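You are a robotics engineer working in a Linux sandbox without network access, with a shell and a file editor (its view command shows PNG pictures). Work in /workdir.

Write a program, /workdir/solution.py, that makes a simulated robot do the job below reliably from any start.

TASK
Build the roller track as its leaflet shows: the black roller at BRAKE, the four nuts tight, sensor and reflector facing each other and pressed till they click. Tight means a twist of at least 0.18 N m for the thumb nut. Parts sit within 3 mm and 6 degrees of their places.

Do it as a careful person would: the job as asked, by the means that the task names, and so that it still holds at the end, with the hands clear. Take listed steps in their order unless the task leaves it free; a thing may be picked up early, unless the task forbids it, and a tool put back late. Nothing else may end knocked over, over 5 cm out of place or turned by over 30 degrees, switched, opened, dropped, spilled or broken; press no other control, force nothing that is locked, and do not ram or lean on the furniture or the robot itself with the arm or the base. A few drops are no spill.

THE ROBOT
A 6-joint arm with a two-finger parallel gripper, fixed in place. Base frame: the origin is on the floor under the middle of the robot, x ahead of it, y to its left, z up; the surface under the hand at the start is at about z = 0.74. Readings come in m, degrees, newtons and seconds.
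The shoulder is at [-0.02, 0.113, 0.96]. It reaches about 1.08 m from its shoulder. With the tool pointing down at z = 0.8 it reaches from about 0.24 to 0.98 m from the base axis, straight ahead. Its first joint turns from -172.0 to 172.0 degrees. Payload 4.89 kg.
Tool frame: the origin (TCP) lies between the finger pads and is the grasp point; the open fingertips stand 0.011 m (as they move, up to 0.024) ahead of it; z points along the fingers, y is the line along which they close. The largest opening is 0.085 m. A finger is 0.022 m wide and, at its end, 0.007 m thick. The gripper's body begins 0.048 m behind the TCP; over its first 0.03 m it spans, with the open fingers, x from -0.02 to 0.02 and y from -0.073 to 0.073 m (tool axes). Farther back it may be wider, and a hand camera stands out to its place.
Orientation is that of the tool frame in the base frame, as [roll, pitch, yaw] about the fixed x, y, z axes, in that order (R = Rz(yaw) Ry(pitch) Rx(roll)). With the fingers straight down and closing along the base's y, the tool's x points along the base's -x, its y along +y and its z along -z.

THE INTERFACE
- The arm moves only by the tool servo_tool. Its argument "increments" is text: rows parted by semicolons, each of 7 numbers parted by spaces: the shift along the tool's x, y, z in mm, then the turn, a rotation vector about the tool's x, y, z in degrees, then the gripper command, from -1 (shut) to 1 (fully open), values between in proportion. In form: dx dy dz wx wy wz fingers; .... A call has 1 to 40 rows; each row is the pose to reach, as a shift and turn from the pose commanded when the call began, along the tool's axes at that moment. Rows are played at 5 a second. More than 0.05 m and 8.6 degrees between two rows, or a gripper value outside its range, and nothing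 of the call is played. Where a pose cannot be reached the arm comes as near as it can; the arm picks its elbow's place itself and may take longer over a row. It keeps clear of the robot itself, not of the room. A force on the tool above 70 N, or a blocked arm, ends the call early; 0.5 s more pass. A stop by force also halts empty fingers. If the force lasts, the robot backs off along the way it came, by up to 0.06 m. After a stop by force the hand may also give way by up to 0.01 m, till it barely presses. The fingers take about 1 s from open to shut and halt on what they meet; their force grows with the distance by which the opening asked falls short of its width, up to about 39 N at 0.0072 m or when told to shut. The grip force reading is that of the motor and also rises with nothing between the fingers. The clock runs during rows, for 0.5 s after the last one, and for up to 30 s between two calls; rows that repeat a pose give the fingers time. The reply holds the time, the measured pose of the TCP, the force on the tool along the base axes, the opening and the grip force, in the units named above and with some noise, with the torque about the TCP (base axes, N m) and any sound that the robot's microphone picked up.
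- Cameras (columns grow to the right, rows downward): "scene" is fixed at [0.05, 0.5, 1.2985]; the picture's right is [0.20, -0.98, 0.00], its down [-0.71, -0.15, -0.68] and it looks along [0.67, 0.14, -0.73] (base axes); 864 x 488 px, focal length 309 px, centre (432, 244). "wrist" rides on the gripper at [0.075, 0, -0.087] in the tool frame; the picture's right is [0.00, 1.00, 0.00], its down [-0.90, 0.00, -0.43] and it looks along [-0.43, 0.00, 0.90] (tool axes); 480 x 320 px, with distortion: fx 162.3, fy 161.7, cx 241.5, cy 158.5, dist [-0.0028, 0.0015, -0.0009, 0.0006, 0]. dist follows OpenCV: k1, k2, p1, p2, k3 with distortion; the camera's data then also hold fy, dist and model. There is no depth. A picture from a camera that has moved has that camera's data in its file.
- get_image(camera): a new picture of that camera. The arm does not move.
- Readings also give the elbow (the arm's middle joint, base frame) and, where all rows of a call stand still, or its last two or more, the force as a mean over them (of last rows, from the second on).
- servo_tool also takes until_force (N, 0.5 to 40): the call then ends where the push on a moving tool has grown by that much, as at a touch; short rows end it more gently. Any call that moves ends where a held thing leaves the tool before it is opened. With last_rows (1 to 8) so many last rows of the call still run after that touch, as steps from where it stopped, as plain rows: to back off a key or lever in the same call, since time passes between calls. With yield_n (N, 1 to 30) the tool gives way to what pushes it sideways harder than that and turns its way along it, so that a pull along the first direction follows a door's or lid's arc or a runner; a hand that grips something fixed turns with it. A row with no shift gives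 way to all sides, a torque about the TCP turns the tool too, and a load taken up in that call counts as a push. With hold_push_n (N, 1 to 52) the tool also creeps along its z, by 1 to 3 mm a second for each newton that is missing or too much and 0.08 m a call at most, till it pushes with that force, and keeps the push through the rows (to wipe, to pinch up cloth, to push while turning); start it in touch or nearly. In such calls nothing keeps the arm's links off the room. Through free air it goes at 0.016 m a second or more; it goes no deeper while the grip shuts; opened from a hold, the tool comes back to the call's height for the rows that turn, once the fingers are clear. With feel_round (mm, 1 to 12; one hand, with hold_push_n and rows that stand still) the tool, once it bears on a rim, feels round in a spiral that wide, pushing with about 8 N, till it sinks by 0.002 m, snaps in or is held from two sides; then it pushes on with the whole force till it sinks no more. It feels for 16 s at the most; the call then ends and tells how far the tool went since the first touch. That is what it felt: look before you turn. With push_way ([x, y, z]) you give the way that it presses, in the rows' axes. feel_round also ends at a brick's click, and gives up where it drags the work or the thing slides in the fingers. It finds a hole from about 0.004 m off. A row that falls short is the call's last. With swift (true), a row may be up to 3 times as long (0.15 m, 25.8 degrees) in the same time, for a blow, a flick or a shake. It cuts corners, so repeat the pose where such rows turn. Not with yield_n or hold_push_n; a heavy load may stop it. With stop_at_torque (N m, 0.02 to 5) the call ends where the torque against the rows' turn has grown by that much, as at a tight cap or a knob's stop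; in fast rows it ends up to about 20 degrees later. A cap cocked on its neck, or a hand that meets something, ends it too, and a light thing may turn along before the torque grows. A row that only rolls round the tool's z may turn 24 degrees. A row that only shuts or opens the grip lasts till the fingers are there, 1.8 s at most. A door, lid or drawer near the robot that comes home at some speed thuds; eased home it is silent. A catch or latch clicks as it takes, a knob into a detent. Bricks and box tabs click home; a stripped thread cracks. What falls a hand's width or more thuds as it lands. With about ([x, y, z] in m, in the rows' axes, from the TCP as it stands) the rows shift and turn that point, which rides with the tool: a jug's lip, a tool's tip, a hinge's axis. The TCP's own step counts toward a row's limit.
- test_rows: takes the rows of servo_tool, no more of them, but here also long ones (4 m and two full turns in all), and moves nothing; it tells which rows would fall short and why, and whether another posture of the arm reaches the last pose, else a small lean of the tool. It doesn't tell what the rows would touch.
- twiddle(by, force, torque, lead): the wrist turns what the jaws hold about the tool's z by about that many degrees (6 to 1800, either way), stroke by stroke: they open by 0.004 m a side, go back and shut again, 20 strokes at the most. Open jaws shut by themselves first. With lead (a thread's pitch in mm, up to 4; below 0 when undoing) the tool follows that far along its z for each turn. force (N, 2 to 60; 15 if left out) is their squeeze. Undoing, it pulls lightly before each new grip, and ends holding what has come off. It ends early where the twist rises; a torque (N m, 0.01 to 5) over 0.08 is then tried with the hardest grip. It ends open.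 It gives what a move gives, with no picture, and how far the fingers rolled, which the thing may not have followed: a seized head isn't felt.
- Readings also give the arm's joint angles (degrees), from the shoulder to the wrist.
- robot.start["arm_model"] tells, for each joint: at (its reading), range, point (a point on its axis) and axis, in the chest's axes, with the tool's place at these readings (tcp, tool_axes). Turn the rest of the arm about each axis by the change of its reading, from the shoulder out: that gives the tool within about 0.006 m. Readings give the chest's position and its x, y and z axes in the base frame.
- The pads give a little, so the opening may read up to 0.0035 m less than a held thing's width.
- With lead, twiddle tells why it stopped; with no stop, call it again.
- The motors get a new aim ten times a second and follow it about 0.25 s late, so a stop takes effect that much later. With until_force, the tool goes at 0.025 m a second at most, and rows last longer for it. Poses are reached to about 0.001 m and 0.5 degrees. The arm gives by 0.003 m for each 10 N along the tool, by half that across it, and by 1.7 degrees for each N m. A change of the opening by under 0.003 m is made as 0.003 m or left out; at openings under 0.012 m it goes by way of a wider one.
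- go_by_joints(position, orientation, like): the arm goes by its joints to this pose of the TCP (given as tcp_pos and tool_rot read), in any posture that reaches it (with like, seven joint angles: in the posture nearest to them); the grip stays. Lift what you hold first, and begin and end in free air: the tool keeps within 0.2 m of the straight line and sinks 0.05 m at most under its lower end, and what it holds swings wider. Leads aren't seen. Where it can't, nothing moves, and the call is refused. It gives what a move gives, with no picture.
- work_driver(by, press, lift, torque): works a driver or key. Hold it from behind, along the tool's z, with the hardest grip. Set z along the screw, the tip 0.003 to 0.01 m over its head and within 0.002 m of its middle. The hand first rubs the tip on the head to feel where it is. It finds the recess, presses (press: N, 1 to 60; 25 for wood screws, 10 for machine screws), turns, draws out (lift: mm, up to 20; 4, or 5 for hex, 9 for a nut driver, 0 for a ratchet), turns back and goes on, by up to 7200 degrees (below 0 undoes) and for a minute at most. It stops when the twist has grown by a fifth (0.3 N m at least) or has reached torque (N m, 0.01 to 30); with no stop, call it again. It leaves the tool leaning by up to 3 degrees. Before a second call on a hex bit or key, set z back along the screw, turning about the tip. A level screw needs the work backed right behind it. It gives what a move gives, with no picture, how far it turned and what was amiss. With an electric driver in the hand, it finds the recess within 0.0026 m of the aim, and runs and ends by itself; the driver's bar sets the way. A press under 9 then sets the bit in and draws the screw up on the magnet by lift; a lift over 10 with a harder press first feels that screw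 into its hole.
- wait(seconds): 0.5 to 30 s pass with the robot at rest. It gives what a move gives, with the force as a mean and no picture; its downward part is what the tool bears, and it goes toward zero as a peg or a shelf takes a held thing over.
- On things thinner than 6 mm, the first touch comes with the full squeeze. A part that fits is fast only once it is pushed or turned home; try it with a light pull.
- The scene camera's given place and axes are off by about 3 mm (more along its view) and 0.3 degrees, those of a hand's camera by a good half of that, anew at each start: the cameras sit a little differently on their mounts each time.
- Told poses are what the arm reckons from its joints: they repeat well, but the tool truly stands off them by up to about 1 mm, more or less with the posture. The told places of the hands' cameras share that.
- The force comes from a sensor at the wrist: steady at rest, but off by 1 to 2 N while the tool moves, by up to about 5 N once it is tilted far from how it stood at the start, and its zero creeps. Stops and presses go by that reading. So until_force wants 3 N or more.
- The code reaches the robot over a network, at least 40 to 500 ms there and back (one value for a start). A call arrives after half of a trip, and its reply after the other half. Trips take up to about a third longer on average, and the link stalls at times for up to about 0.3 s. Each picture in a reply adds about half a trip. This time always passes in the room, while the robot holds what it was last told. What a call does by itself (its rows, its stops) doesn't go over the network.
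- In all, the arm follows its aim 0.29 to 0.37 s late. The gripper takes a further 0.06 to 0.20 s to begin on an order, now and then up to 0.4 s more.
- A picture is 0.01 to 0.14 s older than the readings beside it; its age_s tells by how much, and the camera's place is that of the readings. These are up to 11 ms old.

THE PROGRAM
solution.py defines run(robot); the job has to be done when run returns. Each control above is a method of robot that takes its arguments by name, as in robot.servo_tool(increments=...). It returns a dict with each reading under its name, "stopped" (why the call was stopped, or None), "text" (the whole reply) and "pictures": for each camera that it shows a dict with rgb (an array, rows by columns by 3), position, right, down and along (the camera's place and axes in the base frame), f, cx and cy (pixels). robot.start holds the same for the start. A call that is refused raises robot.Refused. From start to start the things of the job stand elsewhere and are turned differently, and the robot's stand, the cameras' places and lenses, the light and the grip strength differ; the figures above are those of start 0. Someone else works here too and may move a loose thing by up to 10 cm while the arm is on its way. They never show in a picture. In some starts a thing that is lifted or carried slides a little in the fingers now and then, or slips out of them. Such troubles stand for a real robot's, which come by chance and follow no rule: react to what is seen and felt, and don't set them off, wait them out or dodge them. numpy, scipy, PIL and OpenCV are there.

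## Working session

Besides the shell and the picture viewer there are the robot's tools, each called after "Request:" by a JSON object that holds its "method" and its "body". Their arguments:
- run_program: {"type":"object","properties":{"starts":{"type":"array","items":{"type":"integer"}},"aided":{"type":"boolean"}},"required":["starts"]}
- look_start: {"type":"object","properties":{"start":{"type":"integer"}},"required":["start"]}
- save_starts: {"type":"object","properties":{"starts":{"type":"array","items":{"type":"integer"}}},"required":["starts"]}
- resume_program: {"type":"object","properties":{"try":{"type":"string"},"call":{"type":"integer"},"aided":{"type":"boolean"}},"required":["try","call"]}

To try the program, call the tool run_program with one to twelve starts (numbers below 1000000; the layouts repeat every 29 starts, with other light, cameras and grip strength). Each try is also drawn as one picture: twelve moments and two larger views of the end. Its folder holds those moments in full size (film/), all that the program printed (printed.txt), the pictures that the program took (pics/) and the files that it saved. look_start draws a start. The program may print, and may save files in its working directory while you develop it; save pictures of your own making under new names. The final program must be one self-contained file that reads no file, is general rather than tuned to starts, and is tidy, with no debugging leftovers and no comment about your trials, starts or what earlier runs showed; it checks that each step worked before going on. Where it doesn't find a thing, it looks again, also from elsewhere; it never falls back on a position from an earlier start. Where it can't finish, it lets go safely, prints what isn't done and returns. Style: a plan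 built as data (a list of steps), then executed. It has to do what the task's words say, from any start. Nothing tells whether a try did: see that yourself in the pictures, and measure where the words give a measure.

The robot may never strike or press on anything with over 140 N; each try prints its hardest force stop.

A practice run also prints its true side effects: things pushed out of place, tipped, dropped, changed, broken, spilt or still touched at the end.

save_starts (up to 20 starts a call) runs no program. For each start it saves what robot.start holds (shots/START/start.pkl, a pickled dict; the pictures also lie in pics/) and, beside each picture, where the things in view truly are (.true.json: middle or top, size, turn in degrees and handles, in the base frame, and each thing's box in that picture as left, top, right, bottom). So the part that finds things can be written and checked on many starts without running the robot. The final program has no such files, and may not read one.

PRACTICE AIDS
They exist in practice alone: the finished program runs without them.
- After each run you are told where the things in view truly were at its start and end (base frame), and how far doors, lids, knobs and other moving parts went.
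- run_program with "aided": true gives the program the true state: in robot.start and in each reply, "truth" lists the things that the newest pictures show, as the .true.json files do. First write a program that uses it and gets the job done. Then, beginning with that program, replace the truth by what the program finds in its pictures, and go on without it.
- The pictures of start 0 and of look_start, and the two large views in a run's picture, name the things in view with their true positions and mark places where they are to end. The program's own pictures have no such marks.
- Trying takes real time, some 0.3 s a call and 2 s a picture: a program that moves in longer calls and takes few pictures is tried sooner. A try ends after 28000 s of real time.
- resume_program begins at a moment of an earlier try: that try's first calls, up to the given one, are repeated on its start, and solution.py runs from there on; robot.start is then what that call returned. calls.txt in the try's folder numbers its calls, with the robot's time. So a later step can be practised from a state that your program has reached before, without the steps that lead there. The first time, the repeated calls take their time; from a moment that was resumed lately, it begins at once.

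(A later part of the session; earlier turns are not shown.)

```bash
cd /workdir; cat src/f_job.py
```

```text
# ---------------------------------------------------------------------------------------------
# Building
# ---------------------------------------------------------------------------------------------

RETRIES = 5


@dataclass(eq=False)
class Seat:
    kind: Kind
    pose: Pose          # in the frame's axes
    entry: float        # how far above its seat the part first meets the frame
    catch: float = 0.0  # how far above its seat it rests till it is fastened


class Builder:
    HOVER = 70

    def __init__(self, robot):
        self.arm = Arm(robot)
        self.bench = Bench(self.arm)
        self.outlooks = cycle((swing, y, distance) for swing in (0, 45, -45)
                              for y, distance in ((-70, 420), (-250, 340), (50, 340)))
        self.taken_at = None    # the tool's pose where it took the held part
        self.begun = None       # the seat for which a part was last taken
        self.awkward = []       # places where a part couldn't be got at
        self.balked = []        # poses on the way to which the fingers met something

    # Getting about

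    def travel(self, goal):
        """Up, across and down. Wide turns are made away from the leaflet."""
        arm, bench = self.arm, self.bench
        change = np.linalg.norm((arm.pose.inv * goal).six.reshape(2, 3), axis=1)
        stops = []
        if np.hypot(*(goal.p - arm.pose.p)[:2]) > 25 or change[1] > 20:
            hang = FINGERTIP + (0 if bench.held is None else 22)
            stops = [pose + max(bench.table + 118 + hang - pose.p[2], 0) * Z for pose in (arm.pose, goal)]
            if change[1] > 35:
                stops[1:1] = [pose + bench.front.R[:, 1] * min(-40 - bench.front.inv(pose.p)[1], 0) for pose in stops]
        arm.move(*map(arm.drawn_in, stops + [goal]))

    def look_at(self, target, distance, azimuth=None, tilt=0):
        """Goes where the target shows in the middle of the picture, as far as the arm reaches."""
        azimuth = heading(self.arm.shoulder - target) if azimuth is None else azimuth
        pose = self.arm.drawn_in(self.bench.facing(target, azimuth, distance, tilt))
        while self.bench.clearance(pose, self.arm.opening, self.bench.obstacles()) < 20:
            pose = self.arm.drawn_in(pose + 15 * Z)
        self.travel(pose)

    # The frame

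    def find_frame(self):
        arm, bench = self.arm, self.bench
        foot, ahead = np.r_[arm.shoulder[:2], bench.table], heading(arm.pose.p - arm.shoulder)
        for swing in (0, 40, -40, 80, -80):
            target = foot + turn(Z, ahead + swing) @ (720, 0, 0)
            for _ in range(2):
                arm.move(arm.drawn_in(bench.facing(target, heading(foot - target), 520, 8)))
                view = bench.picture()
                guess = frame_guess(view, bench.table)
                if guess is None:
                    break
                target = guess.p
            else:
                parts = [Thing(seat.kind, place) for seat, place in bench.mounted.items()]
                fits = [fit([view], FRAME, guess * half, ON_TABLE, reaches=(5, 4, 3, 3, 2, 2), attached=parts)
                        for half in spins(Z, (0, 180))]
                pose, agreement, _ = max(fits, key=lambda found: found[1])
                if agreement > 0.65:
                    bench.frame = pose
                    if bench.front is None:
                        bench.front = pose * Pose(R=turn(Z, 0 if pose.R[:, 1] @ (pose.p - foot) > 0 else 180))
                        bench.fixtures.append(Thing(LEAFLET, bench.front))
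                    return
        raise Trouble("the frame isn't to be seen")

    def calibrate(self):
        """Looks at the frame from several sides, which shows how the camera sits on the hand."""
        bench, views = self.bench, []
        for swing, distance, tilt in ((0, 400, 20), (-85, 250, 0), (-35, 230, -15), (35, 240, 22), (85, 250, 0)):
            self.look_at(bench.front((0, -15, 45)), distance, bench.toward_robot() + swing, tilt)
            views.append(bench.picture())
            views[-1].mask_hand(views[-1].tool, self.arm.width, 8)
        pose, agreement, mount = fit(views, FRAME, bench.frame, (9, 9, 0.2, 0.04, 0.04, 3), mount=bench.mount,
                                     reaches=(6, 5, 4, 3, 2, 2, 1.5, 1.5))
        if agreement < 0.7:
            raise Trouble("the pictures of the frame don't agree")
        bench.mount, bench.table = mount, pose.p[2]
        bench.frame = Pose(pose.p, turn(Z, heading(pose.R[:, 0])))

    def survey(self):
        """Looks over the table, each time from elsewhere."""
        swing, y, distance = next(self.outlooks)
        for x in (-330, 0, 330):
            self.look_at(self.bench.front((x, y, 0)), distance, self.bench.toward_robot() + swing, 10)
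            self.bench.observe()

    def draw_frame_near(self):
        """Slides the frame toward the robot if a stud or peg is out of the upright hand's reach."""
        arm, bench = self.arm, self.bench
        inward = unit((arm.shoulder - bench.frame.p) * (1, 1, 0))
        farthest = [(x, y, STUD_TOP + 45) for x, y in STUDS] + [(PEG_X, y, PEG_TOP + 60) for y in (-PEG_Y, PEG_Y)]
        excess = max(arm.posture(Pose(p, down(0)))[0] for p in bench.frame(farthest)) - arm.STRETCH
        if excess < 0:
            return
        bar = Pose(bench.frame((0, 0, 33)), down(bench.toward_robot()))
        arm.opening = 45
        self.travel(bar + 90 * Z)
        if arm.touch(bar, step=5):
            raise Trouble("the hand met something over the frame's middle bar")
        arm.fingers(0)
        if abs(arm.width - 21) > 4:
            raise Trouble("the fingers missed the frame's middle bar")
        pull = min(excess + 6, 42)
        arm.through(arm.pose + (pull + 3) * inward, arm.pose + pull * inward, step=3)
        bench.frame = bench.frame + (arm.pose.p - bar.p) * (1, 1, 0)
        self.let_go(45)
        self.look_at(bench.frame((0, 0, 45)), 260)
        if not bench.measure_frame(bench.picture()):
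            raise Trouble("the frame isn't where it was drawn")

    # Finding a part

    def setbacks(self, thing):
        return sum(np.linalg.norm(thing.pose.p - place) < 20 for place in self.awkward)

    def effort(self, thing):
        return 1000 * self.setbacks(thing) + np.linalg.norm(thing.pose.p - self.bench.frame.p) - 400 * thing.score

    def look_anew(self, thing):
        """Forgets what lies round a part that can't be got at, and looks there again."""
        bench = self.bench
        self.awkward.append(thing.pose.p)
        self.look_at(thing.pose.p, 210, bench.toward_robot() + 35 * (len(self.awkward) % 3 - 1))
        bench.loose = [other for other in bench.loose if np.linalg.norm(other.pose.p - thing.pose.p) > 80]
        bench.observe()

    def find(self, kind):
        """A loose part of this kind, seen from near by."""
        bench = self.bench
        for _ in range(7):
            known = [thing for thing in bench.loose if thing.kind is kind]
            if not known:
                self.survey()
                continue
            thing = min(known, key=self.effort)
            if len(kind.rests) > 1 and not thing.sure:
                self.study(thing)
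            if thing in bench.loose:
                return thing
        raise Trouble(f"no {kind.name} is to be seen")

    def study(self, thing):
        """Looks at a part from several sides till it is clear how it lies."""
        arm, bench, views, spots = self.arm, self.bench, [], []
        lengthwise = heading(thing.pose.R[:, 2 if abs(thing.pose.R[2, 2]) < 0.5 else 0])
        outward = heading(thing.pose.p - arm.shoulder)
        sides = [lengthwise + swing for swing in (35, 215, -35, 145) if abs(wrap(lengthwise + swing - outward)) > 32]
        arm.opening = 70
        if thing.seen_from > 260:
            bench.loose.remove(thing)
        for azimuth in sides:
            self.look_at(thing.pose.p, 185, azimuth, -18)
            views.append(bench.observe())
            if thing not in bench.loose:
                return
            spots.append([*thing.pose.p[:2], bench.table])
            if len(views) > 1:
                best, second = attitudes(views, thing, np.mean(spots, 0))
                if best.score > second.score + 35:
                    break
        thing.pose, thing.sure = best.pose, True

    def stations(self, kind):
        """The ways in which a part can lie on a patch of bare table before the frame."""
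        bench = self.bench
        self.look_at(bench.front((0, -200, 0)), 380, bench.toward_robot(), 15)
        view = bench.observe()
        spots = bench.front([(x, y, 0) for x, y in product(range(-260, 261, 20), range(-300, -130, 20))])

        def merit(spot):
            room = min(thing.kind.shape.distance(thing.pose.inv([spot + 20 * Z])) for thing in bench.obstacles())
            return 600 * bareness(view, spot) + room - 0.1 * np.linalg.norm(spot - bench.front((0, -220, 0)))

        spot = np.r_[max(spots, key=merit)[:2], bench.table]
        return [Pose(spot, turn(Z, yaw)) * rest for rest in kind.rests for yaw in range(0, 360, 30)]

    def slide_clear(self, thing):
        """Slides a hemmed-in part to where it has more room, under the shut fingertips."""
        arm, bench, shape = self.arm, self.bench, thing.kind.shape
        self.look_at(thing.pose.p, 260, bench.toward_robot())
        view, obstacles = bench.observe(), bench.obstacles(but=thing)

        def room(shift):
            return min(shape.gap(thing.pose + shift, other.kind.shape, other.pose) for other in obstacles)

        shifts = [turn(Z, way) @ (length, 0, 0) for way, length in product(range(0, 360, 30), (20, 35, 50))]
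        shifts = [shift for shift in shifts if min(room(shift / 2), room(shift)) > min(room(0) - 1, 3)]
        if thing not in bench.loose or not shifts:
            return
        shift = max(shifts, key=lambda s: min(room(s), 50) + 80 * bareness(view, np.r_[thing.pose.p[:2], bench.table] + s))
        top = np.r_[thing.pose.p[:2], thing.pose(shape.skeleton)[:, 2].max() + FINGERTIP]
        costs = {tool: max(self.hold_cost(tool + s, 0, obstacles) for s in (0, shift))
                 for tool in [Pose(top, down(azimuth)) for azimuth in range(0, 360, 15)]}
        tool = min(costs, key=costs.get)
        if costs[tool] == np.inf:
            return
        arm.opening = 0
        self.travel(tool + 40 * Z)
        if arm.touch(tool + 8 * Z, step=4) or not arm.touch(tool + -7 * Z, force=4, step=1):
            raise Trouble(f"the fingertips don't find the top of the {thing.kind.name}")
        arm.through(arm.pose + shift, step=2.5, hold_push_n=8)
        arm.move(arm.pose + 10 * Z, arm.drawn_in(arm.pose + self.HOVER * Z), step=10)

    # Choosing grasps

    def hold_cost(self, tool, opening, obstacles):
        """How tight and awkward it is to come and go with the tool in this pose."""
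        poses = [tool * Pose(-back * Z) for back in (0, 22, self.HOVER)]
        balked = any(np.abs((tool.inv * pose).six).max() < 5 for pose in self.balked)
        if balked or not self.arm.reaches(tool + 26 * Z, *poses[:2]):
            return np.inf
        room = min(self.bench.clearance(pose, opening, obstacles) for pose in poses)
        return np.inf if room < 0.5 else 4 * max(4 - room, 0) + abs(self.arm.posture(tool)[1] - 20) / 30

    def route(self, thing, seat, stations=()):
        """The cheapest way to the seat, as (pose, grasp) for each taking and each putting. If no
        grasp fits both ends, the part is put down at stations on the way."""
        kind, obstacles = thing.kind, self.bench.obstacles(but=thing)
        seats = [self.bench.frame * seat.pose * symmetry for symmetry in kind.symmetries]
        grasps = kind.grasps + (kind.turning if stations else [])
        queue, done, order = [], set(), count()

        def offer(cost, chain, poses, grasps):
            for pose, grasp in product(poses, grasps):
                lean = angle(pose.R @ grasp.tool.R[:, 2], -Z)
                if lean < 58:
                    heappush(queue, (cost + grasp.cost + lean * lean / 150, next(order), False, chain + [(pose, grasp)]))

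        offer(0, [], [thing.pose * symmetry for symmetry in kind.symmetries], grasps)
        while queue:
            cost, _, checked, chain = heappop(queue)
            (pose, grasp), holding = chain[-1], len(chain) % 2
            state = id(grasp if holding else pose)
            if state in done or cost == np.inf:
                continue
            if not checked:
                opening = min(grasp.width + (RELEASE if pose in seats else 2 * kind.margin), 85)
                heappush(queue, (cost + self.hold_cost(pose * grasp.tool, opening, obstacles), next(order), True, chain))
                continue
            done.add(state)
            if pose in seats:
                return chain
            if holding:
                offer(cost, chain, seats if grasp in kind.grasps else [], [grasp])
                offer(cost + 40, chain, stations, [grasp])
            else:
                offer(cost, chain, [pose], grasps)
        return None

    # Taking and putting

    def take(self, thing, pose, grasp):
        """Picks the part up, if it is still there; tells whether it was."""
        arm, bench, name = self.arm, self.bench, thing.kind.name
        relative = thing.pose.inv * pose * grasp.tool
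        arm.opening = min(grasp.width + 2 * thing.kind.margin, 85)
        for _ in range(3):
            aim = thing.pose * relative
            self.travel(aim * Pose(-self.HOVER * Z))
            bench.observe()
            if thing not in bench.loose:
                return False
            if np.abs((aim.inv * thing.pose * relative).six).max() < 6:
                break
        aim = thing.pose * relative
        arm.move(arm.drawn_in(aim * Pose(-45 * Z)), step=10)
        if arm.touch(aim * Pose(-12 * Z), step=4) or arm.touch(aim):
            self.awkward.append(thing.pose.p)
            self.balked.append(aim)
            raise Trouble(f"the fingers met something at the {name}")
        arm.fingers(0)
        bench.loose.remove(thing)
        if not -7 < arm.width - grasp.width < 3:
            arm.fingers(max(grasp.width, arm.width) + 2 * thing.kind.margin)
            raise Trouble(f"the fingers missed the {name}")
        bench.held, bench.grasp, self.taken_at = Thing(thing.kind, grasp.tool.inv), grasp, aim
        if thing.kind in ROLLERS and thing.pose.p[2] > bench.table + 18 and not bench.cradle_under(thing):
            bench.fixtures.append(Thing(CRADLE, thing.pose))
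        arm.move(aim + 20 * Z, arm.drawn_in(aim * Pose(-30 * Z) + 20 * Z), step=8)
        self.look_in_hand()
        return True

    def look_in_hand(self):
        bench = self.bench
        view = bench.picture()
        if not bench.measure_held(view):
            raise Trouble(f"the {bench.held.kind.name} sits badly in the fingers")
        return view

    def hover(self, place, height):
        """Brings the held part over a place in the frame's axes, and returns the tool's pose there."""
        bench = self.bench
        for _ in range(4):
            aim = bench.frame * place * bench.held.pose.inv
            self.travel(aim + height * Z)
            if not bench.measure_frame(self.look_in_hand()):
                raise Trouble("the frame isn't where it was")
            better = bench.frame * place * bench.held.pose.inv
            if not self.arm.reaches(better + -8 * Z):
                raise Trouble(f"the {bench.held.kind.name} has slid too far in the fingers")
            if np.abs((aim.inv * better).six).max() < 2.5:
                break
        return better

    def let_go(self, opening):
        arm = self.arm
        arm.fingers(opening)
        self.bench.held = None
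        arm.move(arm.pose * Pose(-25 * Z), arm.drawn_in(arm.pose * Pose(-self.HOVER * Z)), step=10)

    def put_down(self, pose):
        """Sets the held part down on the table."""
        arm, bench, kind = self.arm, self.bench, self.bench.held.kind
        self.travel(pose * bench.held.pose.inv + 25 * Z)
        self.look_in_hand()
        aim = pose * bench.held.pose.inv
        arm.move(aim + 12 * Z, step=5)
        arm.touch(aim + -8 * Z, force=4, step=1)
        self.let_go(arm.width + 2 * kind.margin)
        bench.loose.append(Thing(kind, pose, score=2.0, seen_from=250))     # so that it is the next one taken

    def insert(self, seat, place):
        """Lowers the held part into its seat. Where it sticks, it is lifted and measured anew."""
        arm = self.arm
        for attempt in range(3):
            aim = self.hover(place, seat.entry + 16)
            rest = aim.p[2] + seat.catch
            for height in (9, 5.5, 3):
                arm.move(aim + (seat.entry + height) * Z, step=3)
            arm.touch(aim + (seat.catch - 2.5) * Z, step=1.5)
            stuck_at = np.inf
            while rest + 3 < arm.pose.p[2] < stuck_at - 3 and (attempt or seat.kind not in ROLLERS):
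                stuck_at = arm.pose.p[2]
                arm.feel_round()
                arm.touch(arm.pose + (rest - 2.5 - arm.pose.p[2]) * Z, step=1.5)
            if arm.pose.p[2] < rest + 3:
                return
            arm.move(arm.pose + (aim.p[2] + seat.entry + 16 - arm.pose.p[2]) * Z, step=3)
        raise Trouble(f"the {seat.kind.name} doesn't go home")

    # The steps of the leaflet

    def check(self, seat, lift=0.0, glance=True):
        """Whether the part is in its seat, or so far above it. A glance needs no move."""
        bench, place = self.bench, seat.pose + lift * Z
        bench.mounted[seat] = place
        for swing in (None, 0, 60) if glance else (0, 60):
            if swing is not None:
                self.arm.opening = 85
                self.look_at(bench.frame(place.p), 210, bench.toward_robot() + swing)
            view = bench.picture()
            if bench.measure_frame(view) and bench.shows(view, seat, place):
                return True
        del bench.mounted[seat]
        return False

    def fetch(self, seat):
        """Gets a part into the hand, held as its seat needs it. Returns its place in the frame's axes."""
        for _ in range(8):
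            thing = self.find(seat.kind)
            chain = self.route(thing, seat) or self.route(thing, seat, self.stations(seat.kind))
            if chain is None:
                if self.setbacks(thing) and thing.kind not in ROLLERS:
                    self.slide_clear(thing)
                self.look_anew(thing)
            elif self.take(thing, *chain[0]):
                if len(chain) == 2:
                    return self.bench.frame.inv * chain[1][0]
                self.put_down(chain[1][0])
        raise Trouble(f"the {seat.kind.name} can't be got at")

    def mount(self, seat):
        arm = self.arm
        if self.begun is seat and self.check(seat, seat.catch, glance=False):
            return
        place = self.fetch(seat)
        self.begun, arm.snapped = seat, False
        self.insert(seat, place)
        if seat.kind is NUT:
            arm.twiddle(420)
        self.let_go(arm.width + RELEASE)
        if not self.check(seat, seat.catch):
            raise Trouble(f"the {seat.kind.name} isn't in its seat")

    def come_down(self, seat, opening, height):
        """Lowers the empty hand over a seat till its fingertips are at this height or touch."""
        arm, bench = self.arm, self.bench
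        place = Pose([*seat.pose.p[:2], height + FINGERTIP], bench.frame.R.T @ down(bench.toward_robot()))
        self.travel(bench.frame * place + 50 * Z)
        if not bench.measure_frame(bench.picture()):
            raise Trouble("the frame isn't where it was")
        arm.fingers(opening)
        for above in (24, 18):
            arm.move(arm.drawn_in(bench.frame * place + above * Z), step=8)
        return arm.touch(bench.frame * place, step=1.5)

    def tighten(self, seat):
        arm = self.arm
        if self.come_down(seat, 38, RAIL_TOP + 3.5):
            raise Trouble("the fingers met something at the nut")
        for _ in range(6):
            stopped = arm.twiddle(1800)
            if stopped:
                break
        self.let_go(44)
        if "torque asked" not in (stopped or ""):
            raise Trouble(stopped or "the nut doesn't get tight")
        if not self.check(seat):
            raise Trouble("the nut is tight, but not down on the rail")

    def press(self, seat):
        """Presses on the part's top with shut fingers, harder and harder till it clicks."""
        arm = self.arm
        if not self.come_down(seat, 0, seat.pose.p[2] + 18):
            raise Trouble(f"the fingers don't find the {seat.kind.name}")
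        touched, free, depth = arm.pose, arm.reply["force"][2], 0
        while not arm.snapped and arm.reply["force"][2] - free < 45 and depth < 20:
            arm.play([arm.pose + -shift * Z for shift in (0.7, 1.4, 2, 2)])
            depth += 2
        arm.play([arm.pose + shift * Z for shift in np.linspace(0, depth + 4, 5)])
        arm.move(touched + 8 * Z, step=4)
        self.let_go(40)
        if not arm.snapped:
            raise Trouble(f"the {seat.kind.name} doesn't click")
        if not self.check(seat):
            raise Trouble(f"the {seat.kind.name} isn't down on its bracket")

    def withdraw(self):
        self.arm.opening = 85
        self.look_at(self.bench.front((0, -60, 45)), 380, self.bench.toward_robot())

    # When something goes wrong

    def back_off(self):
        """Gets the hand clear and empty; a held part goes back to where it lay."""
        arm, bench = self.arm, self.bench
        arm.play([arm.pose])
        if arm.width < 5:
            bench.held = None
        if bench.held:
            arm.move(arm.drawn_in(arm.pose + 50 * Z), step=8)
            self.travel(self.taken_at + 35 * Z)
            arm.touch(self.taken_at, force=4, step=1.5)
            self.let_go(arm.width + 2 * bench.held.kind.margin)
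        else:
            self.let_go(max(arm.opening, arm.width + RELEASE))

    def recover(self):
        """Backs off, and looks what has become of the parts and the frame."""
        arm, bench = self.arm, self.bench
        self.back_off()
        if bench.front is None:
            return
        arm.opening = 85
        self.look_at(np.r_[arm.pose.p[:2], bench.table], 330)
        bench.observe()
        self.look_at(bench.frame((0, 0, 45)), 330, bench.toward_robot())
        if not bench.measure_frame(bench.picture()):
            self.find_frame()


def plan():
    """The steps in the leaflet's order: a name, what does it, and at which seat."""
    steps = [("find the frame", Builder.find_frame), ("calibrate the camera", Builder.calibrate),
             ("find the parts", Builder.survey), ("bring the frame within reach", Builder.draw_frame_near)]
    for i, x in enumerate(SLOTS):
        name, kind = (f"blue roller {i}", BLUE_ROLLER) if i else ("black roller at BRAKE", BLACK_ROLLER)
        steps.append((f"lay in the {name}", Builder.mount, Seat(kind, Pose((x, 0, 46.7)), 17)))
    for i, y in enumerate((60, -60), 1):
        steps.append((f"put on guide rail {i}", Builder.mount, Seat(RAIL, Pose((-8, y, 68)), 28)))
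    for i, (x, y) in enumerate(STUDS, 1):
        seat = Seat(NUT, Pose((x, y, RAIL_TOP + 7.4)), 12, catch=6)
        steps += [(f"start thumb nut {i}", Builder.mount, seat), (f"tighten thumb nut {i}", Builder.tighten, seat)]
    steps.append(("put on the end stop", Builder.mount, Seat(END_STOP, Pose((PIN_X, 0, 62)), 20)))
    for kind, y, yaw in ((REFLECTOR, PEG_Y, 180), (SENSOR, -PEG_Y, 0)):
        seat = Seat(kind, Pose((PEG_X, y, 82), turn(Z, yaw)), 14, catch=1.3)
        steps += [(f"put on the {kind.name}", Builder.mount, seat), (f"click the {kind.name} home", Builder.press, seat)]
    return steps + [("clear the hand", Builder.withdraw)]


def run(robot):
    builder, steps = Builder(robot), plan()

    def works(name, *actions):
        try:
            for action, *arguments in actions:
                action(builder, *arguments)
        except (Trouble, robot.Refused) as trouble:
            print(f"{name}: {trouble}"[:80])
            return False
        return True

    for i, (name, *action) in enumerate(steps):
        log("==", name)  #D
        if not (works(name, action) or any(works(name, [Builder.recover], action) for _ in range(RETRIES))):
            works("let go", [Builder.back_off])
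            print("Not done:", ", ".join(step[0] for step in steps[i:])[:60])
            return
    print("The roller track is built.")
```

```bash
cd /workdir; cat src/a_geom.py src/b_parts.py
```

```text
"""Builds the roller track of the leaflet: rollers, rails, nuts, end stop, reflector and sensor.

Lengths are in mm and angles in degrees. Things are found by their colour in the hand camera's
pictures and measured by fitting the edges of their models to the edges seen.
"""
from dataclasses import dataclass, field
from functools import cache, cached_property
from heapq import heappop, heappush
from itertools import count, cycle, product

import cv2
import numpy as np
from scipy.optimize import minimize
from scipy.spatial import cKDTree
from scipy.spatial.transform import Rotation

X, Y, Z = np.eye(3)
TABLE_HEIGHT = 740.0


class Trouble(Exception):
    """Something didn't work; the step may be tried again."""


# ---------------------------------------------------------------------------------------------
# Geometry
# ---------------------------------------------------------------------------------------------

def turn(axis, degrees):
    return cv2.Rodrigues(np.radians(degrees) * np.asarray(axis, float))[0]


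def unit(v):
    v = np.asarray(v, float)
    return v / np.maximum(np.linalg.norm(v, axis=-1, keepdims=True), 1e-12)


def heading(v):
    return np.degrees(np.arctan2(v[1], v[0]))


def angle(a, b):
    return np.degrees(np.arccos(np.clip(unit(a) @ unit(b), -1, 1)))


def wrap(degrees):
    return (degrees + 180) % 360 - 180


def down(azimuth):
    """The tool pointing down, with its x (the camera's side) toward this azimuth."""
    return turn(Z, azimuth) @ np.diag([1.0, -1.0, -1.0])


class Pose:
    """A position p and a rotation R. Calling it carries points out of its own axes."""

    def __init__(self, p=(0, 0, 0), R=np.eye(3)):
        self.p, self.R = np.array(p, float), np.array(R, float)

    def __call__(self, points):
        return np.asarray(points, float) @ self.R.T + self.p

    def __mul__(self, other):
        return Pose(self(other.p), self.R @ other.R)

    def __add__(self, shift):
        return Pose(self.p + shift, self.R)

    @property
    def inv(self):
        return Pose(-self.R.T @ self.p, self.R.T)

    @property
    def six(self):
        """Shift and rotation vector."""
        return np.r_[self.p, Rotation.from_matrix(self.R).as_rotvec(degrees=True)]

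    @staticmethod
    def of(six):
        return Pose(six[:3], turn(six[3:], 1))

    def moved(self, six, about):
        """Shifted along the axes of another pose, and turned about them."""
        return about * Pose.of(six) * about.inv * self


class Shape:
    """Convex solids, which hide and obstruct, and points on the edges that a camera can see."""

    SPACING = 1.5

    def __init__(self):
        self.solids, self.corners, self.rods, self.lines = [], [], [], []

    def line(self, a, b, face1, face2):
        a, b = np.asarray(a, float), np.asarray(b, float)
        n = max(1, round(np.linalg.norm(b - a) / self.SPACING))
        points = a + np.outer((np.arange(n) + 0.5) / n, b - a)
        self.lines.append(np.hstack([points, np.tile(np.r_[unit(b - a), face1, face2], (n, 1))]))
        return self

    def prism(self, outline, low, high, at=Pose(), solid=True, edges=True):
        """A counter-clockwise outline drawn out along z."""
        flat = np.c_[np.asarray(outline, float), np.zeros(len(outline))]
        sides = unit(np.cross(np.roll(flat, -1, 0) - flat, Z)) @ at.R.T
        bottom, top, up = at(flat + low * Z), at(flat + high * Z), at.R[:, 2]
        if solid:
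            normals = np.vstack([sides, up, -up])
            self.solids.append((normals, np.sum(normals * np.vstack([bottom, top[0], bottom[0]]), 1)))
            self.corners.append(np.vstack([bottom, top]))
        for i in range(len(flat) if edges else 0):
            self.line(bottom[i - 1], bottom[i], sides[i - 1], -up)
            self.line(top[i - 1], top[i], sides[i - 1], up)
            self.line(bottom[i], top[i], sides[i - 1], sides[i])
        return self

    def box(self, xs, ys, zs, **how):
        (x0, x1), (y0, y1) = sorted(xs), sorted(ys)
        return self.prism([(x0, y0), (x1, y0), (x1, y1), (x0, y1)], *zs, **how)

    def ring(self, radius, z, facing, at=Pose(), rim=False):
        """The mouth of a hole in a face, or the rim of a rod."""
        a = np.linspace(0, 2 * np.pi, max(12, round(2 * np.pi * radius / self.SPACING)), endpoint=False)
        out = np.c_[np.cos(a), np.sin(a), 0 * a]
        face = np.tile(facing * Z, (len(a), 1))
        directions = [np.cross(Z, out), face, out if rim else face]
        self.lines.append(np.hstack([at(radius * out + z * Z)] + [v @ at.R.T for v in directions]))
        return self

    def rod(self, radius, low, high, at=Pose(), rims=(-1, 1), edges=True):
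        a = np.linspace(0, 2 * np.pi, 16, endpoint=False)
        self.prism(radius * np.c_[np.cos(a), np.sin(a)], low, high, at, edges=False)
        if edges:
            heights = np.arange(low + self.SPACING / 2, high, self.SPACING)
            self.rods.append((at(np.outer(heights, Z)), at.R[:, 2], radius))
            for facing in rims:
                self.ring(radius, high if facing > 0 else low, facing, at, rim=True)
        return self

    def edges(self, eye):
        """Points on the edges that face the eye, and the edges' directions there."""
        rows = np.vstack(self.lines)
        sight = eye - rows[:, :3]
        rows = rows[(np.sum(sight * rows[:, 6:9], 1) > 0) | (np.sum(sight * rows[:, 9:], 1) > 0)]
        points, along = [rows[:, :3]], [rows[:, 3:6]]
        for middles, axis, radius in self.rods:
            out = eye - middles[0]
            out = out - axis * (out @ axis)
            c = min(radius / max(np.linalg.norm(out), 1e-6), 0.99)
            for side in (-1, 1):
                across = side * np.sqrt(1 - c * c) * np.cross(axis, unit(out))
                points.append(middles + radius * (c * unit(out) + across))
                along.append(np.tile(axis, (len(middles), 1)))
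        return np.vstack(points), np.vstack(along)

    def hides(self, eye, points, margin=-0.15):
        hidden = np.zeros(len(points), bool)
        for normals, offsets in self.solids:
            rate = normals @ (points - eye).T
            t = (offsets + margin - normals @ eye)[:, None] / np.where(np.abs(rate) < 1e-9, 1e-9, rate)
            enters, leaves = np.where(rate < 0, t, 0).max(0), np.where(rate >= 0, t, 1).min(0)
            hidden |= np.maximum(enters, 0) < np.minimum(leaves, 1)
        return hidden

    @cached_property
    def skeleton(self):
        return np.vstack(self.corners + [np.vstack(self.lines)[::3, :3]])

    def distance(self, points):
        """How near the nearest of the points comes, up to 90 mm; below 0 inside."""
        points = points[np.all((points > self.skeleton.min(0) - 90) & (points < self.skeleton.max(0) + 90), 1)]
        return min((normals @ points.T - offsets[:, None]).max(0).min(initial=90) for normals, offsets in self.solids)

    def gap(self, pose, other, place):
        """How near this shape, in its pose, comes to another one in its place."""
        relative = pose.inv * place
        return min(self.distance(relative(other.skeleton)), other.distance(relative.inv(self.skeleton)))


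# ---------------------------------------------------------------------------------------------
# The parts. The frame's origin is on the table under its middle; its x points to the end stop
# and its y to the red bracket. A part's origin is its middle, with the axes it has when mounted.
# ---------------------------------------------------------------------------------------------

SLOTS = [-146 + 46 * k for k in range(7)]          # the first is the one marked BRAKE
STUDS = list(product((-123, 107), (-60, 60)))
STUD_TOP, RAIL_TOP, PLATE_TOP = 88, 76, 60
PEG_X, PEG_Y, PEG_TOP = 61, 86, 74
PIN_X, PIN_TOP = 168, 64
ALONG_X, ALONG_Y = Pose(R=np.c_[Y, Z, X]), Pose(R=turn(X, -90))
ON_TABLE = (30, 30, 0, 0, 0, 20)                   # how far a pose may be off, axis by axis
RELEASE = 6                                        # how much wider the fingers open at a seat
FINGERTIP = 23.7                                   # ahead of the TCP, with the fingers nearly shut


def fingertip(opening):
    """How far ahead of the TCP the fingertips stand; they swing back as they open."""
    return np.sqrt(57.5 ** 2 - (opening / 2 - 5.7) ** 2) - 33.6


def frame_shape():
    shape = Shape()
    outline = [(-180, 4), (180, 4), (180, PLATE_TOP)]
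    for x in SLOTS[::-1]:
        outline += [(x + 7.4, PLATE_TOP), (x + 4.5, 57), (x + 4.5, 43),
                    (x - 4.5, 43), (x - 4.5, 57), (x - 7.4, PLATE_TOP)]
    outline.append((-180, PLATE_TOP))
    for side in (-1, 1):
        plate = sorted((53 * side, 67 * side))
        shape.prism(outline, *plate, at=Pose(R=turn(X, 90)), solid=False)
        shape.box((-180, 180), plate, (4, 43), edges=False)
        for tooth in zip([-180] + [x + 4.5 for x in SLOTS], [x - 4.5 for x in SLOTS] + [180]):
            shape.box(tooth, plate, (42, PLATE_TOP - 1), edges=False)
        shape.rod(3.8, 44, PIN_TOP - 1, Pose((PIN_X, 25 * side, 0)), rims=(1,))
        shape.box((PEG_X - 13.2, PEG_X + 13.2), (67 * side, 100 * side), (48.3, PLATE_TOP))
        shape.box((PEG_X - 4, PEG_X + 4), (PEG_Y * side - 4, PEG_Y * side + 4), (PLATE_TOP, PEG_TOP), edges=False)
        shape.line((PEG_X - 12, 93 * side, PLATE_TOP), (PEG_X + 12, 93 * side, PLATE_TOP), Z, Z)
    for x, y in STUDS:
        shape.rod(2.8, PLATE_TOP, STUD_TOP - 1.5, Pose((x, y, 0)), rims=(1,))
    for x, top in ((-165.2, 23), (0, 23.8), (PIN_X, 43.8)):
        shape.box((x - 10.9, x + 10.9), (-53, 53), (4, top))
    return shape


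def drilled_bar(half, radius, holes):
    shape = Shape().box(*[(-h, h) for h in half])
    for hole, facing in product(holes, (-1, 1)):
        shape.ring(radius, facing * half[2], facing, Pose((*hole, 0)))
    return shape


@dataclass
class Grasp:
    tool: Pose          # in the part's axes
    width: float
    cost: float = 0.0


def grasp(contact, approach, closing, past, width, cost=0.0):
    """The pads meet the part round the contact point; the fingertips reach so far past it."""
    approach = unit(approach)
    axes = np.c_[np.cross(closing, approach), closing, approach]
    return Grasp(Pose(np.asarray(contact, float) - (fingertip(width) - past) * approach, axes), width, cost)


def turning_grasps(half, closing, width, middle=(0, 0, 0)):
    """Grasps of a block over each face and slanting over each edge round the closing axis."""
    a, b = [axis for axis in (X, Y, Z) if not axis @ closing]
    found = []
    for sign_a, sign_b, slant, side in product((-1, 1), (-1, 1), (0, 35, 45, 55, 90), (-1, 1)):
        c, s = np.cos(np.radians(slant)), np.sin(np.radians(slant))
        inset = min(a @ half, b @ half, 11)
        contact = middle + sign_a * a * (a @ half - inset) * (slant < 90) + sign_b * b * (b @ half - inset) * (slant > 0)
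        rooms = [(2 * (axis @ half) - inset - 2.5 - 11 * across) / ahead
                 for axis, ahead, across in ((a, c, s), (b, s, c)) if ahead > 0.1]
        found.append(grasp(contact, -sign_a * c * a - sign_b * s * b, side * closing, min(*rooms, 7), width))
    return found


@dataclass(eq=False)
class Kind:
    name: str
    colour: str
    shape: Shape
    rests: list = None              # the ways it can lie on the table, as poses over the table
    symmetries: list = None
    grasps: list = None             # those with which it can be mounted
    turning: list = field(default_factory=list)     # those with which it can be turned over
    faces: list = ()                # for each: points a mm apart, its normal, and the points' tints
    margin: float = 5.0             # between finger and part before the fingers shut
    clarity: float = 0.78           # the share of its edges that shows in a good picture
    play: tuple = (3, 1, 1, 0.1, 4, 0.5)            # how far it may be off in the fingers


def resting(shape, *rotations):
    return [Pose(-Z * (np.vstack(shape.corners) @ R.T)[:, 2].min(), R) for R in rotations]


def spins(axis, angles):
    return [Pose(R=turn(axis, a)) for a in angles]


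def roller_kind(name, colour):
    shape = Shape().rod(15, -48.7, 48.7, ALONG_Y, rims=())
    for end in (-1, 1):
        shape.ring(15, 48.9 * end, -end, ALONG_Y).ring(14.2, 49.7 * end, end, ALONG_Y).ring(12, 50 * end, end, ALONG_Y)
        shape.rod(3.9, *sorted((51 * end, 66 * end)), ALONG_Y, rims=(end,))
    grasps = [grasp((0, -shift, 0), turn(X, lean) @ -Z, X, past, 30, cost=(10 - past) + shift / 2)
              for lean in (0, -8, -15, -21, -27, -33, -40, 10) for past, shift in ((10, 0), (7.5, 0), (5.5, 0), (7, 6))]
    symmetries = [a * b for a in spins(Z, (0, 180)) for b in spins(Y, (0, -8, 8, -15, 15))]
    return Kind(name, colour, shape, [Pose(21 * Z)], symmetries, grasps, margin=6)


def rail_kind():
    shape = drilled_bar((150, 8, 8), 3.65, [(-115, 0), (115, 0)])
    grasps = [grasp((x, 0, 0), -Z, -Y, 5, 16, cost) for x, cost in ((26, 0), (40, 6), (55, 14))]
    return Kind("guide rail", "white", shape, resting(shape, np.eye(3)), spins(Z, (0, 180)), grasps, clarity=0.95)


def nut_kind():
    shape = Shape().rod(12.9, -2, 7.2).rod(7, -7.4, -1, rims=(-1,)).ring(3, 7.2, 1).ring(3, -7.4, -1)
    grasps = [grasp((0, 0, 2.5), turn(Y, lean) @ -Z, Y, 6.5 - abs(lean) / 8, 26) for lean in (0, 10, -10, 20, -20)]
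    for side, slant in product((-1, 1), (35, 45, 55, 125)):
        # The fingertips' corners keep just off the table, whether the nut lies flat or stands on its rim.
        approach = turn(Y, side * slant) @ -Z
        tip = np.sign(approach) * ((10.5, 0, 4.9) - 11 * np.abs(approach[::-1]))
        grasps.append(grasp(tip, approach, Y, 0, 26))
    rests = resting(shape, *[turn(Y, a) for a in (0, 180, 90, -90)])
    return Kind("thumb nut", "dark", shape, rests, spins(Z, range(0, 360, 15)), grasps[:1], grasps[1:],
                clarity=0.5, play=(2, 0.5, 0.6, 0, 0, 0))


def stop_kind():
    half = np.array([9, 40, 18])
    shape = drilled_bar(half, 4.4, [(0, -25), (0, 25)])
    grasps = [grasp((0, 0, 6), turn(X, lean) @ -Z, X, 8, 18) for lean in (0, -10, -20, 10, 20)]
    symmetries = [a * b for a in spins(Z, (0, 180)) for b in spins(Y, (0, 180))]
    return Kind("end stop", "orange", shape, resting(shape, np.eye(3), turn(Y, 90)), symmetries, grasps,
                turning_grasps(half, Y, 80))


def optic_kind(name, colour, window):
    """Sensor and reflector: a block with a socket below, an arrow on top and a window toward y."""
    half = np.array([11, 9, 22])
    shape = Shape().box(*[(-h, h) for h in half])
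    if window == "lens":
        shape.rod(8, 8, 13, Pose((0, 0, 11)) * ALONG_Y, edges=False)
    else:
        shape.box((-9, 9), (8, 11.5), (0, 20), edges=False)
    depth = np.vstack(shape.corners)[:, 1].max()
    faces = []
    for axis, side in product((X, Y, Z), (-1, 1)):
        x, y, z = np.array(list(product(*[[side * h] if a else np.arange(2 - h, h - 1) for a, h in zip(axis, half)]))).T
        pane = (y == 9) & (np.hypot(x, z - 11) < 8 if window == "lens" else z >= 0)
        arrow, socket = (z == 22) & (y > -6) & (abs(x) < (6 - y) * 0.55), (z == -22) & (abs(x) < 5) & (abs(y) < 5)
        points = np.c_[x, np.where(pane, depth, y), z]
        blur = np.exp(-np.sum((points[:, None] - points) ** 2, 2) / 4.5)
        faces.append((points, side * axis, blur @ np.select([pane, arrow, socket], [0.2, 0, 0.45], 1) / blur.sum(1)))
    rests = resting(shape, np.eye(3), *[turn(X, 90) @ turn(Z, a) for a in (0, 90, 180, 270)], turn(X, 180))
    grasps = [grasp((0, 0, 11), -Z, side * X, 11, 22) for side in (-1, 1)]
    turning = (turning_grasps(half, X, 22) + turning_grasps(half, Y, 9 + depth, (0, (depth - 9) / 2, 0)))
    return Kind(name, colour, shape, rests, [Pose()], grasps, turning, faces,
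                margin=7, clarity=0.72, play=(3, 1, 1, 0.1, 1, 0.5))


SEAM = np.array([(*side * half * axis + along * np.cross(Z, axis) - 6 * Z, *side * axis)
                 for axis, half in ((X, 11), (Y, 9)) for side in (-1, 1) for along in range(-7, 8)])
FRAME = frame_shape()
BLUE_ROLLER, BLACK_ROLLER = roller_kind("blue roller", "blue"), roller_kind("black roller", "dark")
RAIL, NUT, END_STOP = rail_kind(), nut_kind(), stop_kind()
SENSOR, REFLECTOR = optic_kind("sensor", "yellow", "lens"), optic_kind("reflector", "red", "mirror")
TRACK = Kind("frame", None, FRAME)
CRADLE = Kind("cradle", None, Shape().box((-25, 25), (-48, 48), (-20, 0)))
LEAFLET = Kind("leaflet", None, Shape().prism([(135, 0), (260, 0), (260, 300), (215, 300)], -215, 215, ALONG_X))
ROLLERS = [BLUE_ROLLER, BLACK_ROLLER]
KINDS = [*ROLLERS, RAIL, NUT, END_STOP, SENSOR, REFLECTOR]


@dataclass(eq=False)
class Thing:
    kind: Kind
    pose: Pose
    score: float = 0.0
    seen_from: float = np.inf       # the camera's distance; more, if only a part of it showed
    sure: bool = False              # whether it is known which way round it lies


@cache
def hand_shape(opening):
    """Fingers, their linkages, palm, wrist and camera, in the tool's axes."""
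    h = opening / 2
    tip, crank = fingertip(opening), 0.58 - np.arcsin((h - 5.7) / 57.5)
    elbow = np.array([30.6, -83.5]) + 37.7 * np.array([np.cos(crank), np.sin(crank)])
    finger = [(h, tip), (h, tip - 44), (h + 13, tip - 44), (h + 11, tip - 6), (h + 7, tip)]
    linkage = [(h + 2, tip - 42), (8, -78), (30, -90), elbow, (h + 31, tip - 49), (h + 12, tip - 39)]
    shape = Shape()
    for half in spins(Z, (0, 180)):
        for outline, depth in ((finger, 11), (linkage, 15)):
            shape.prism(cv2.convexHull(np.float32(outline))[:, 0], -depth, depth, half * ALONG_X)
    shape.box((-32, 32), (-38, 38), (-80, -62)).box((-40, 40), (-45, 45), (-150, -75))
    return shape.box((-55, 55), (-55, 55), (-290, -150)).box((55, 100), (-22, 22), (-120, -74))
```

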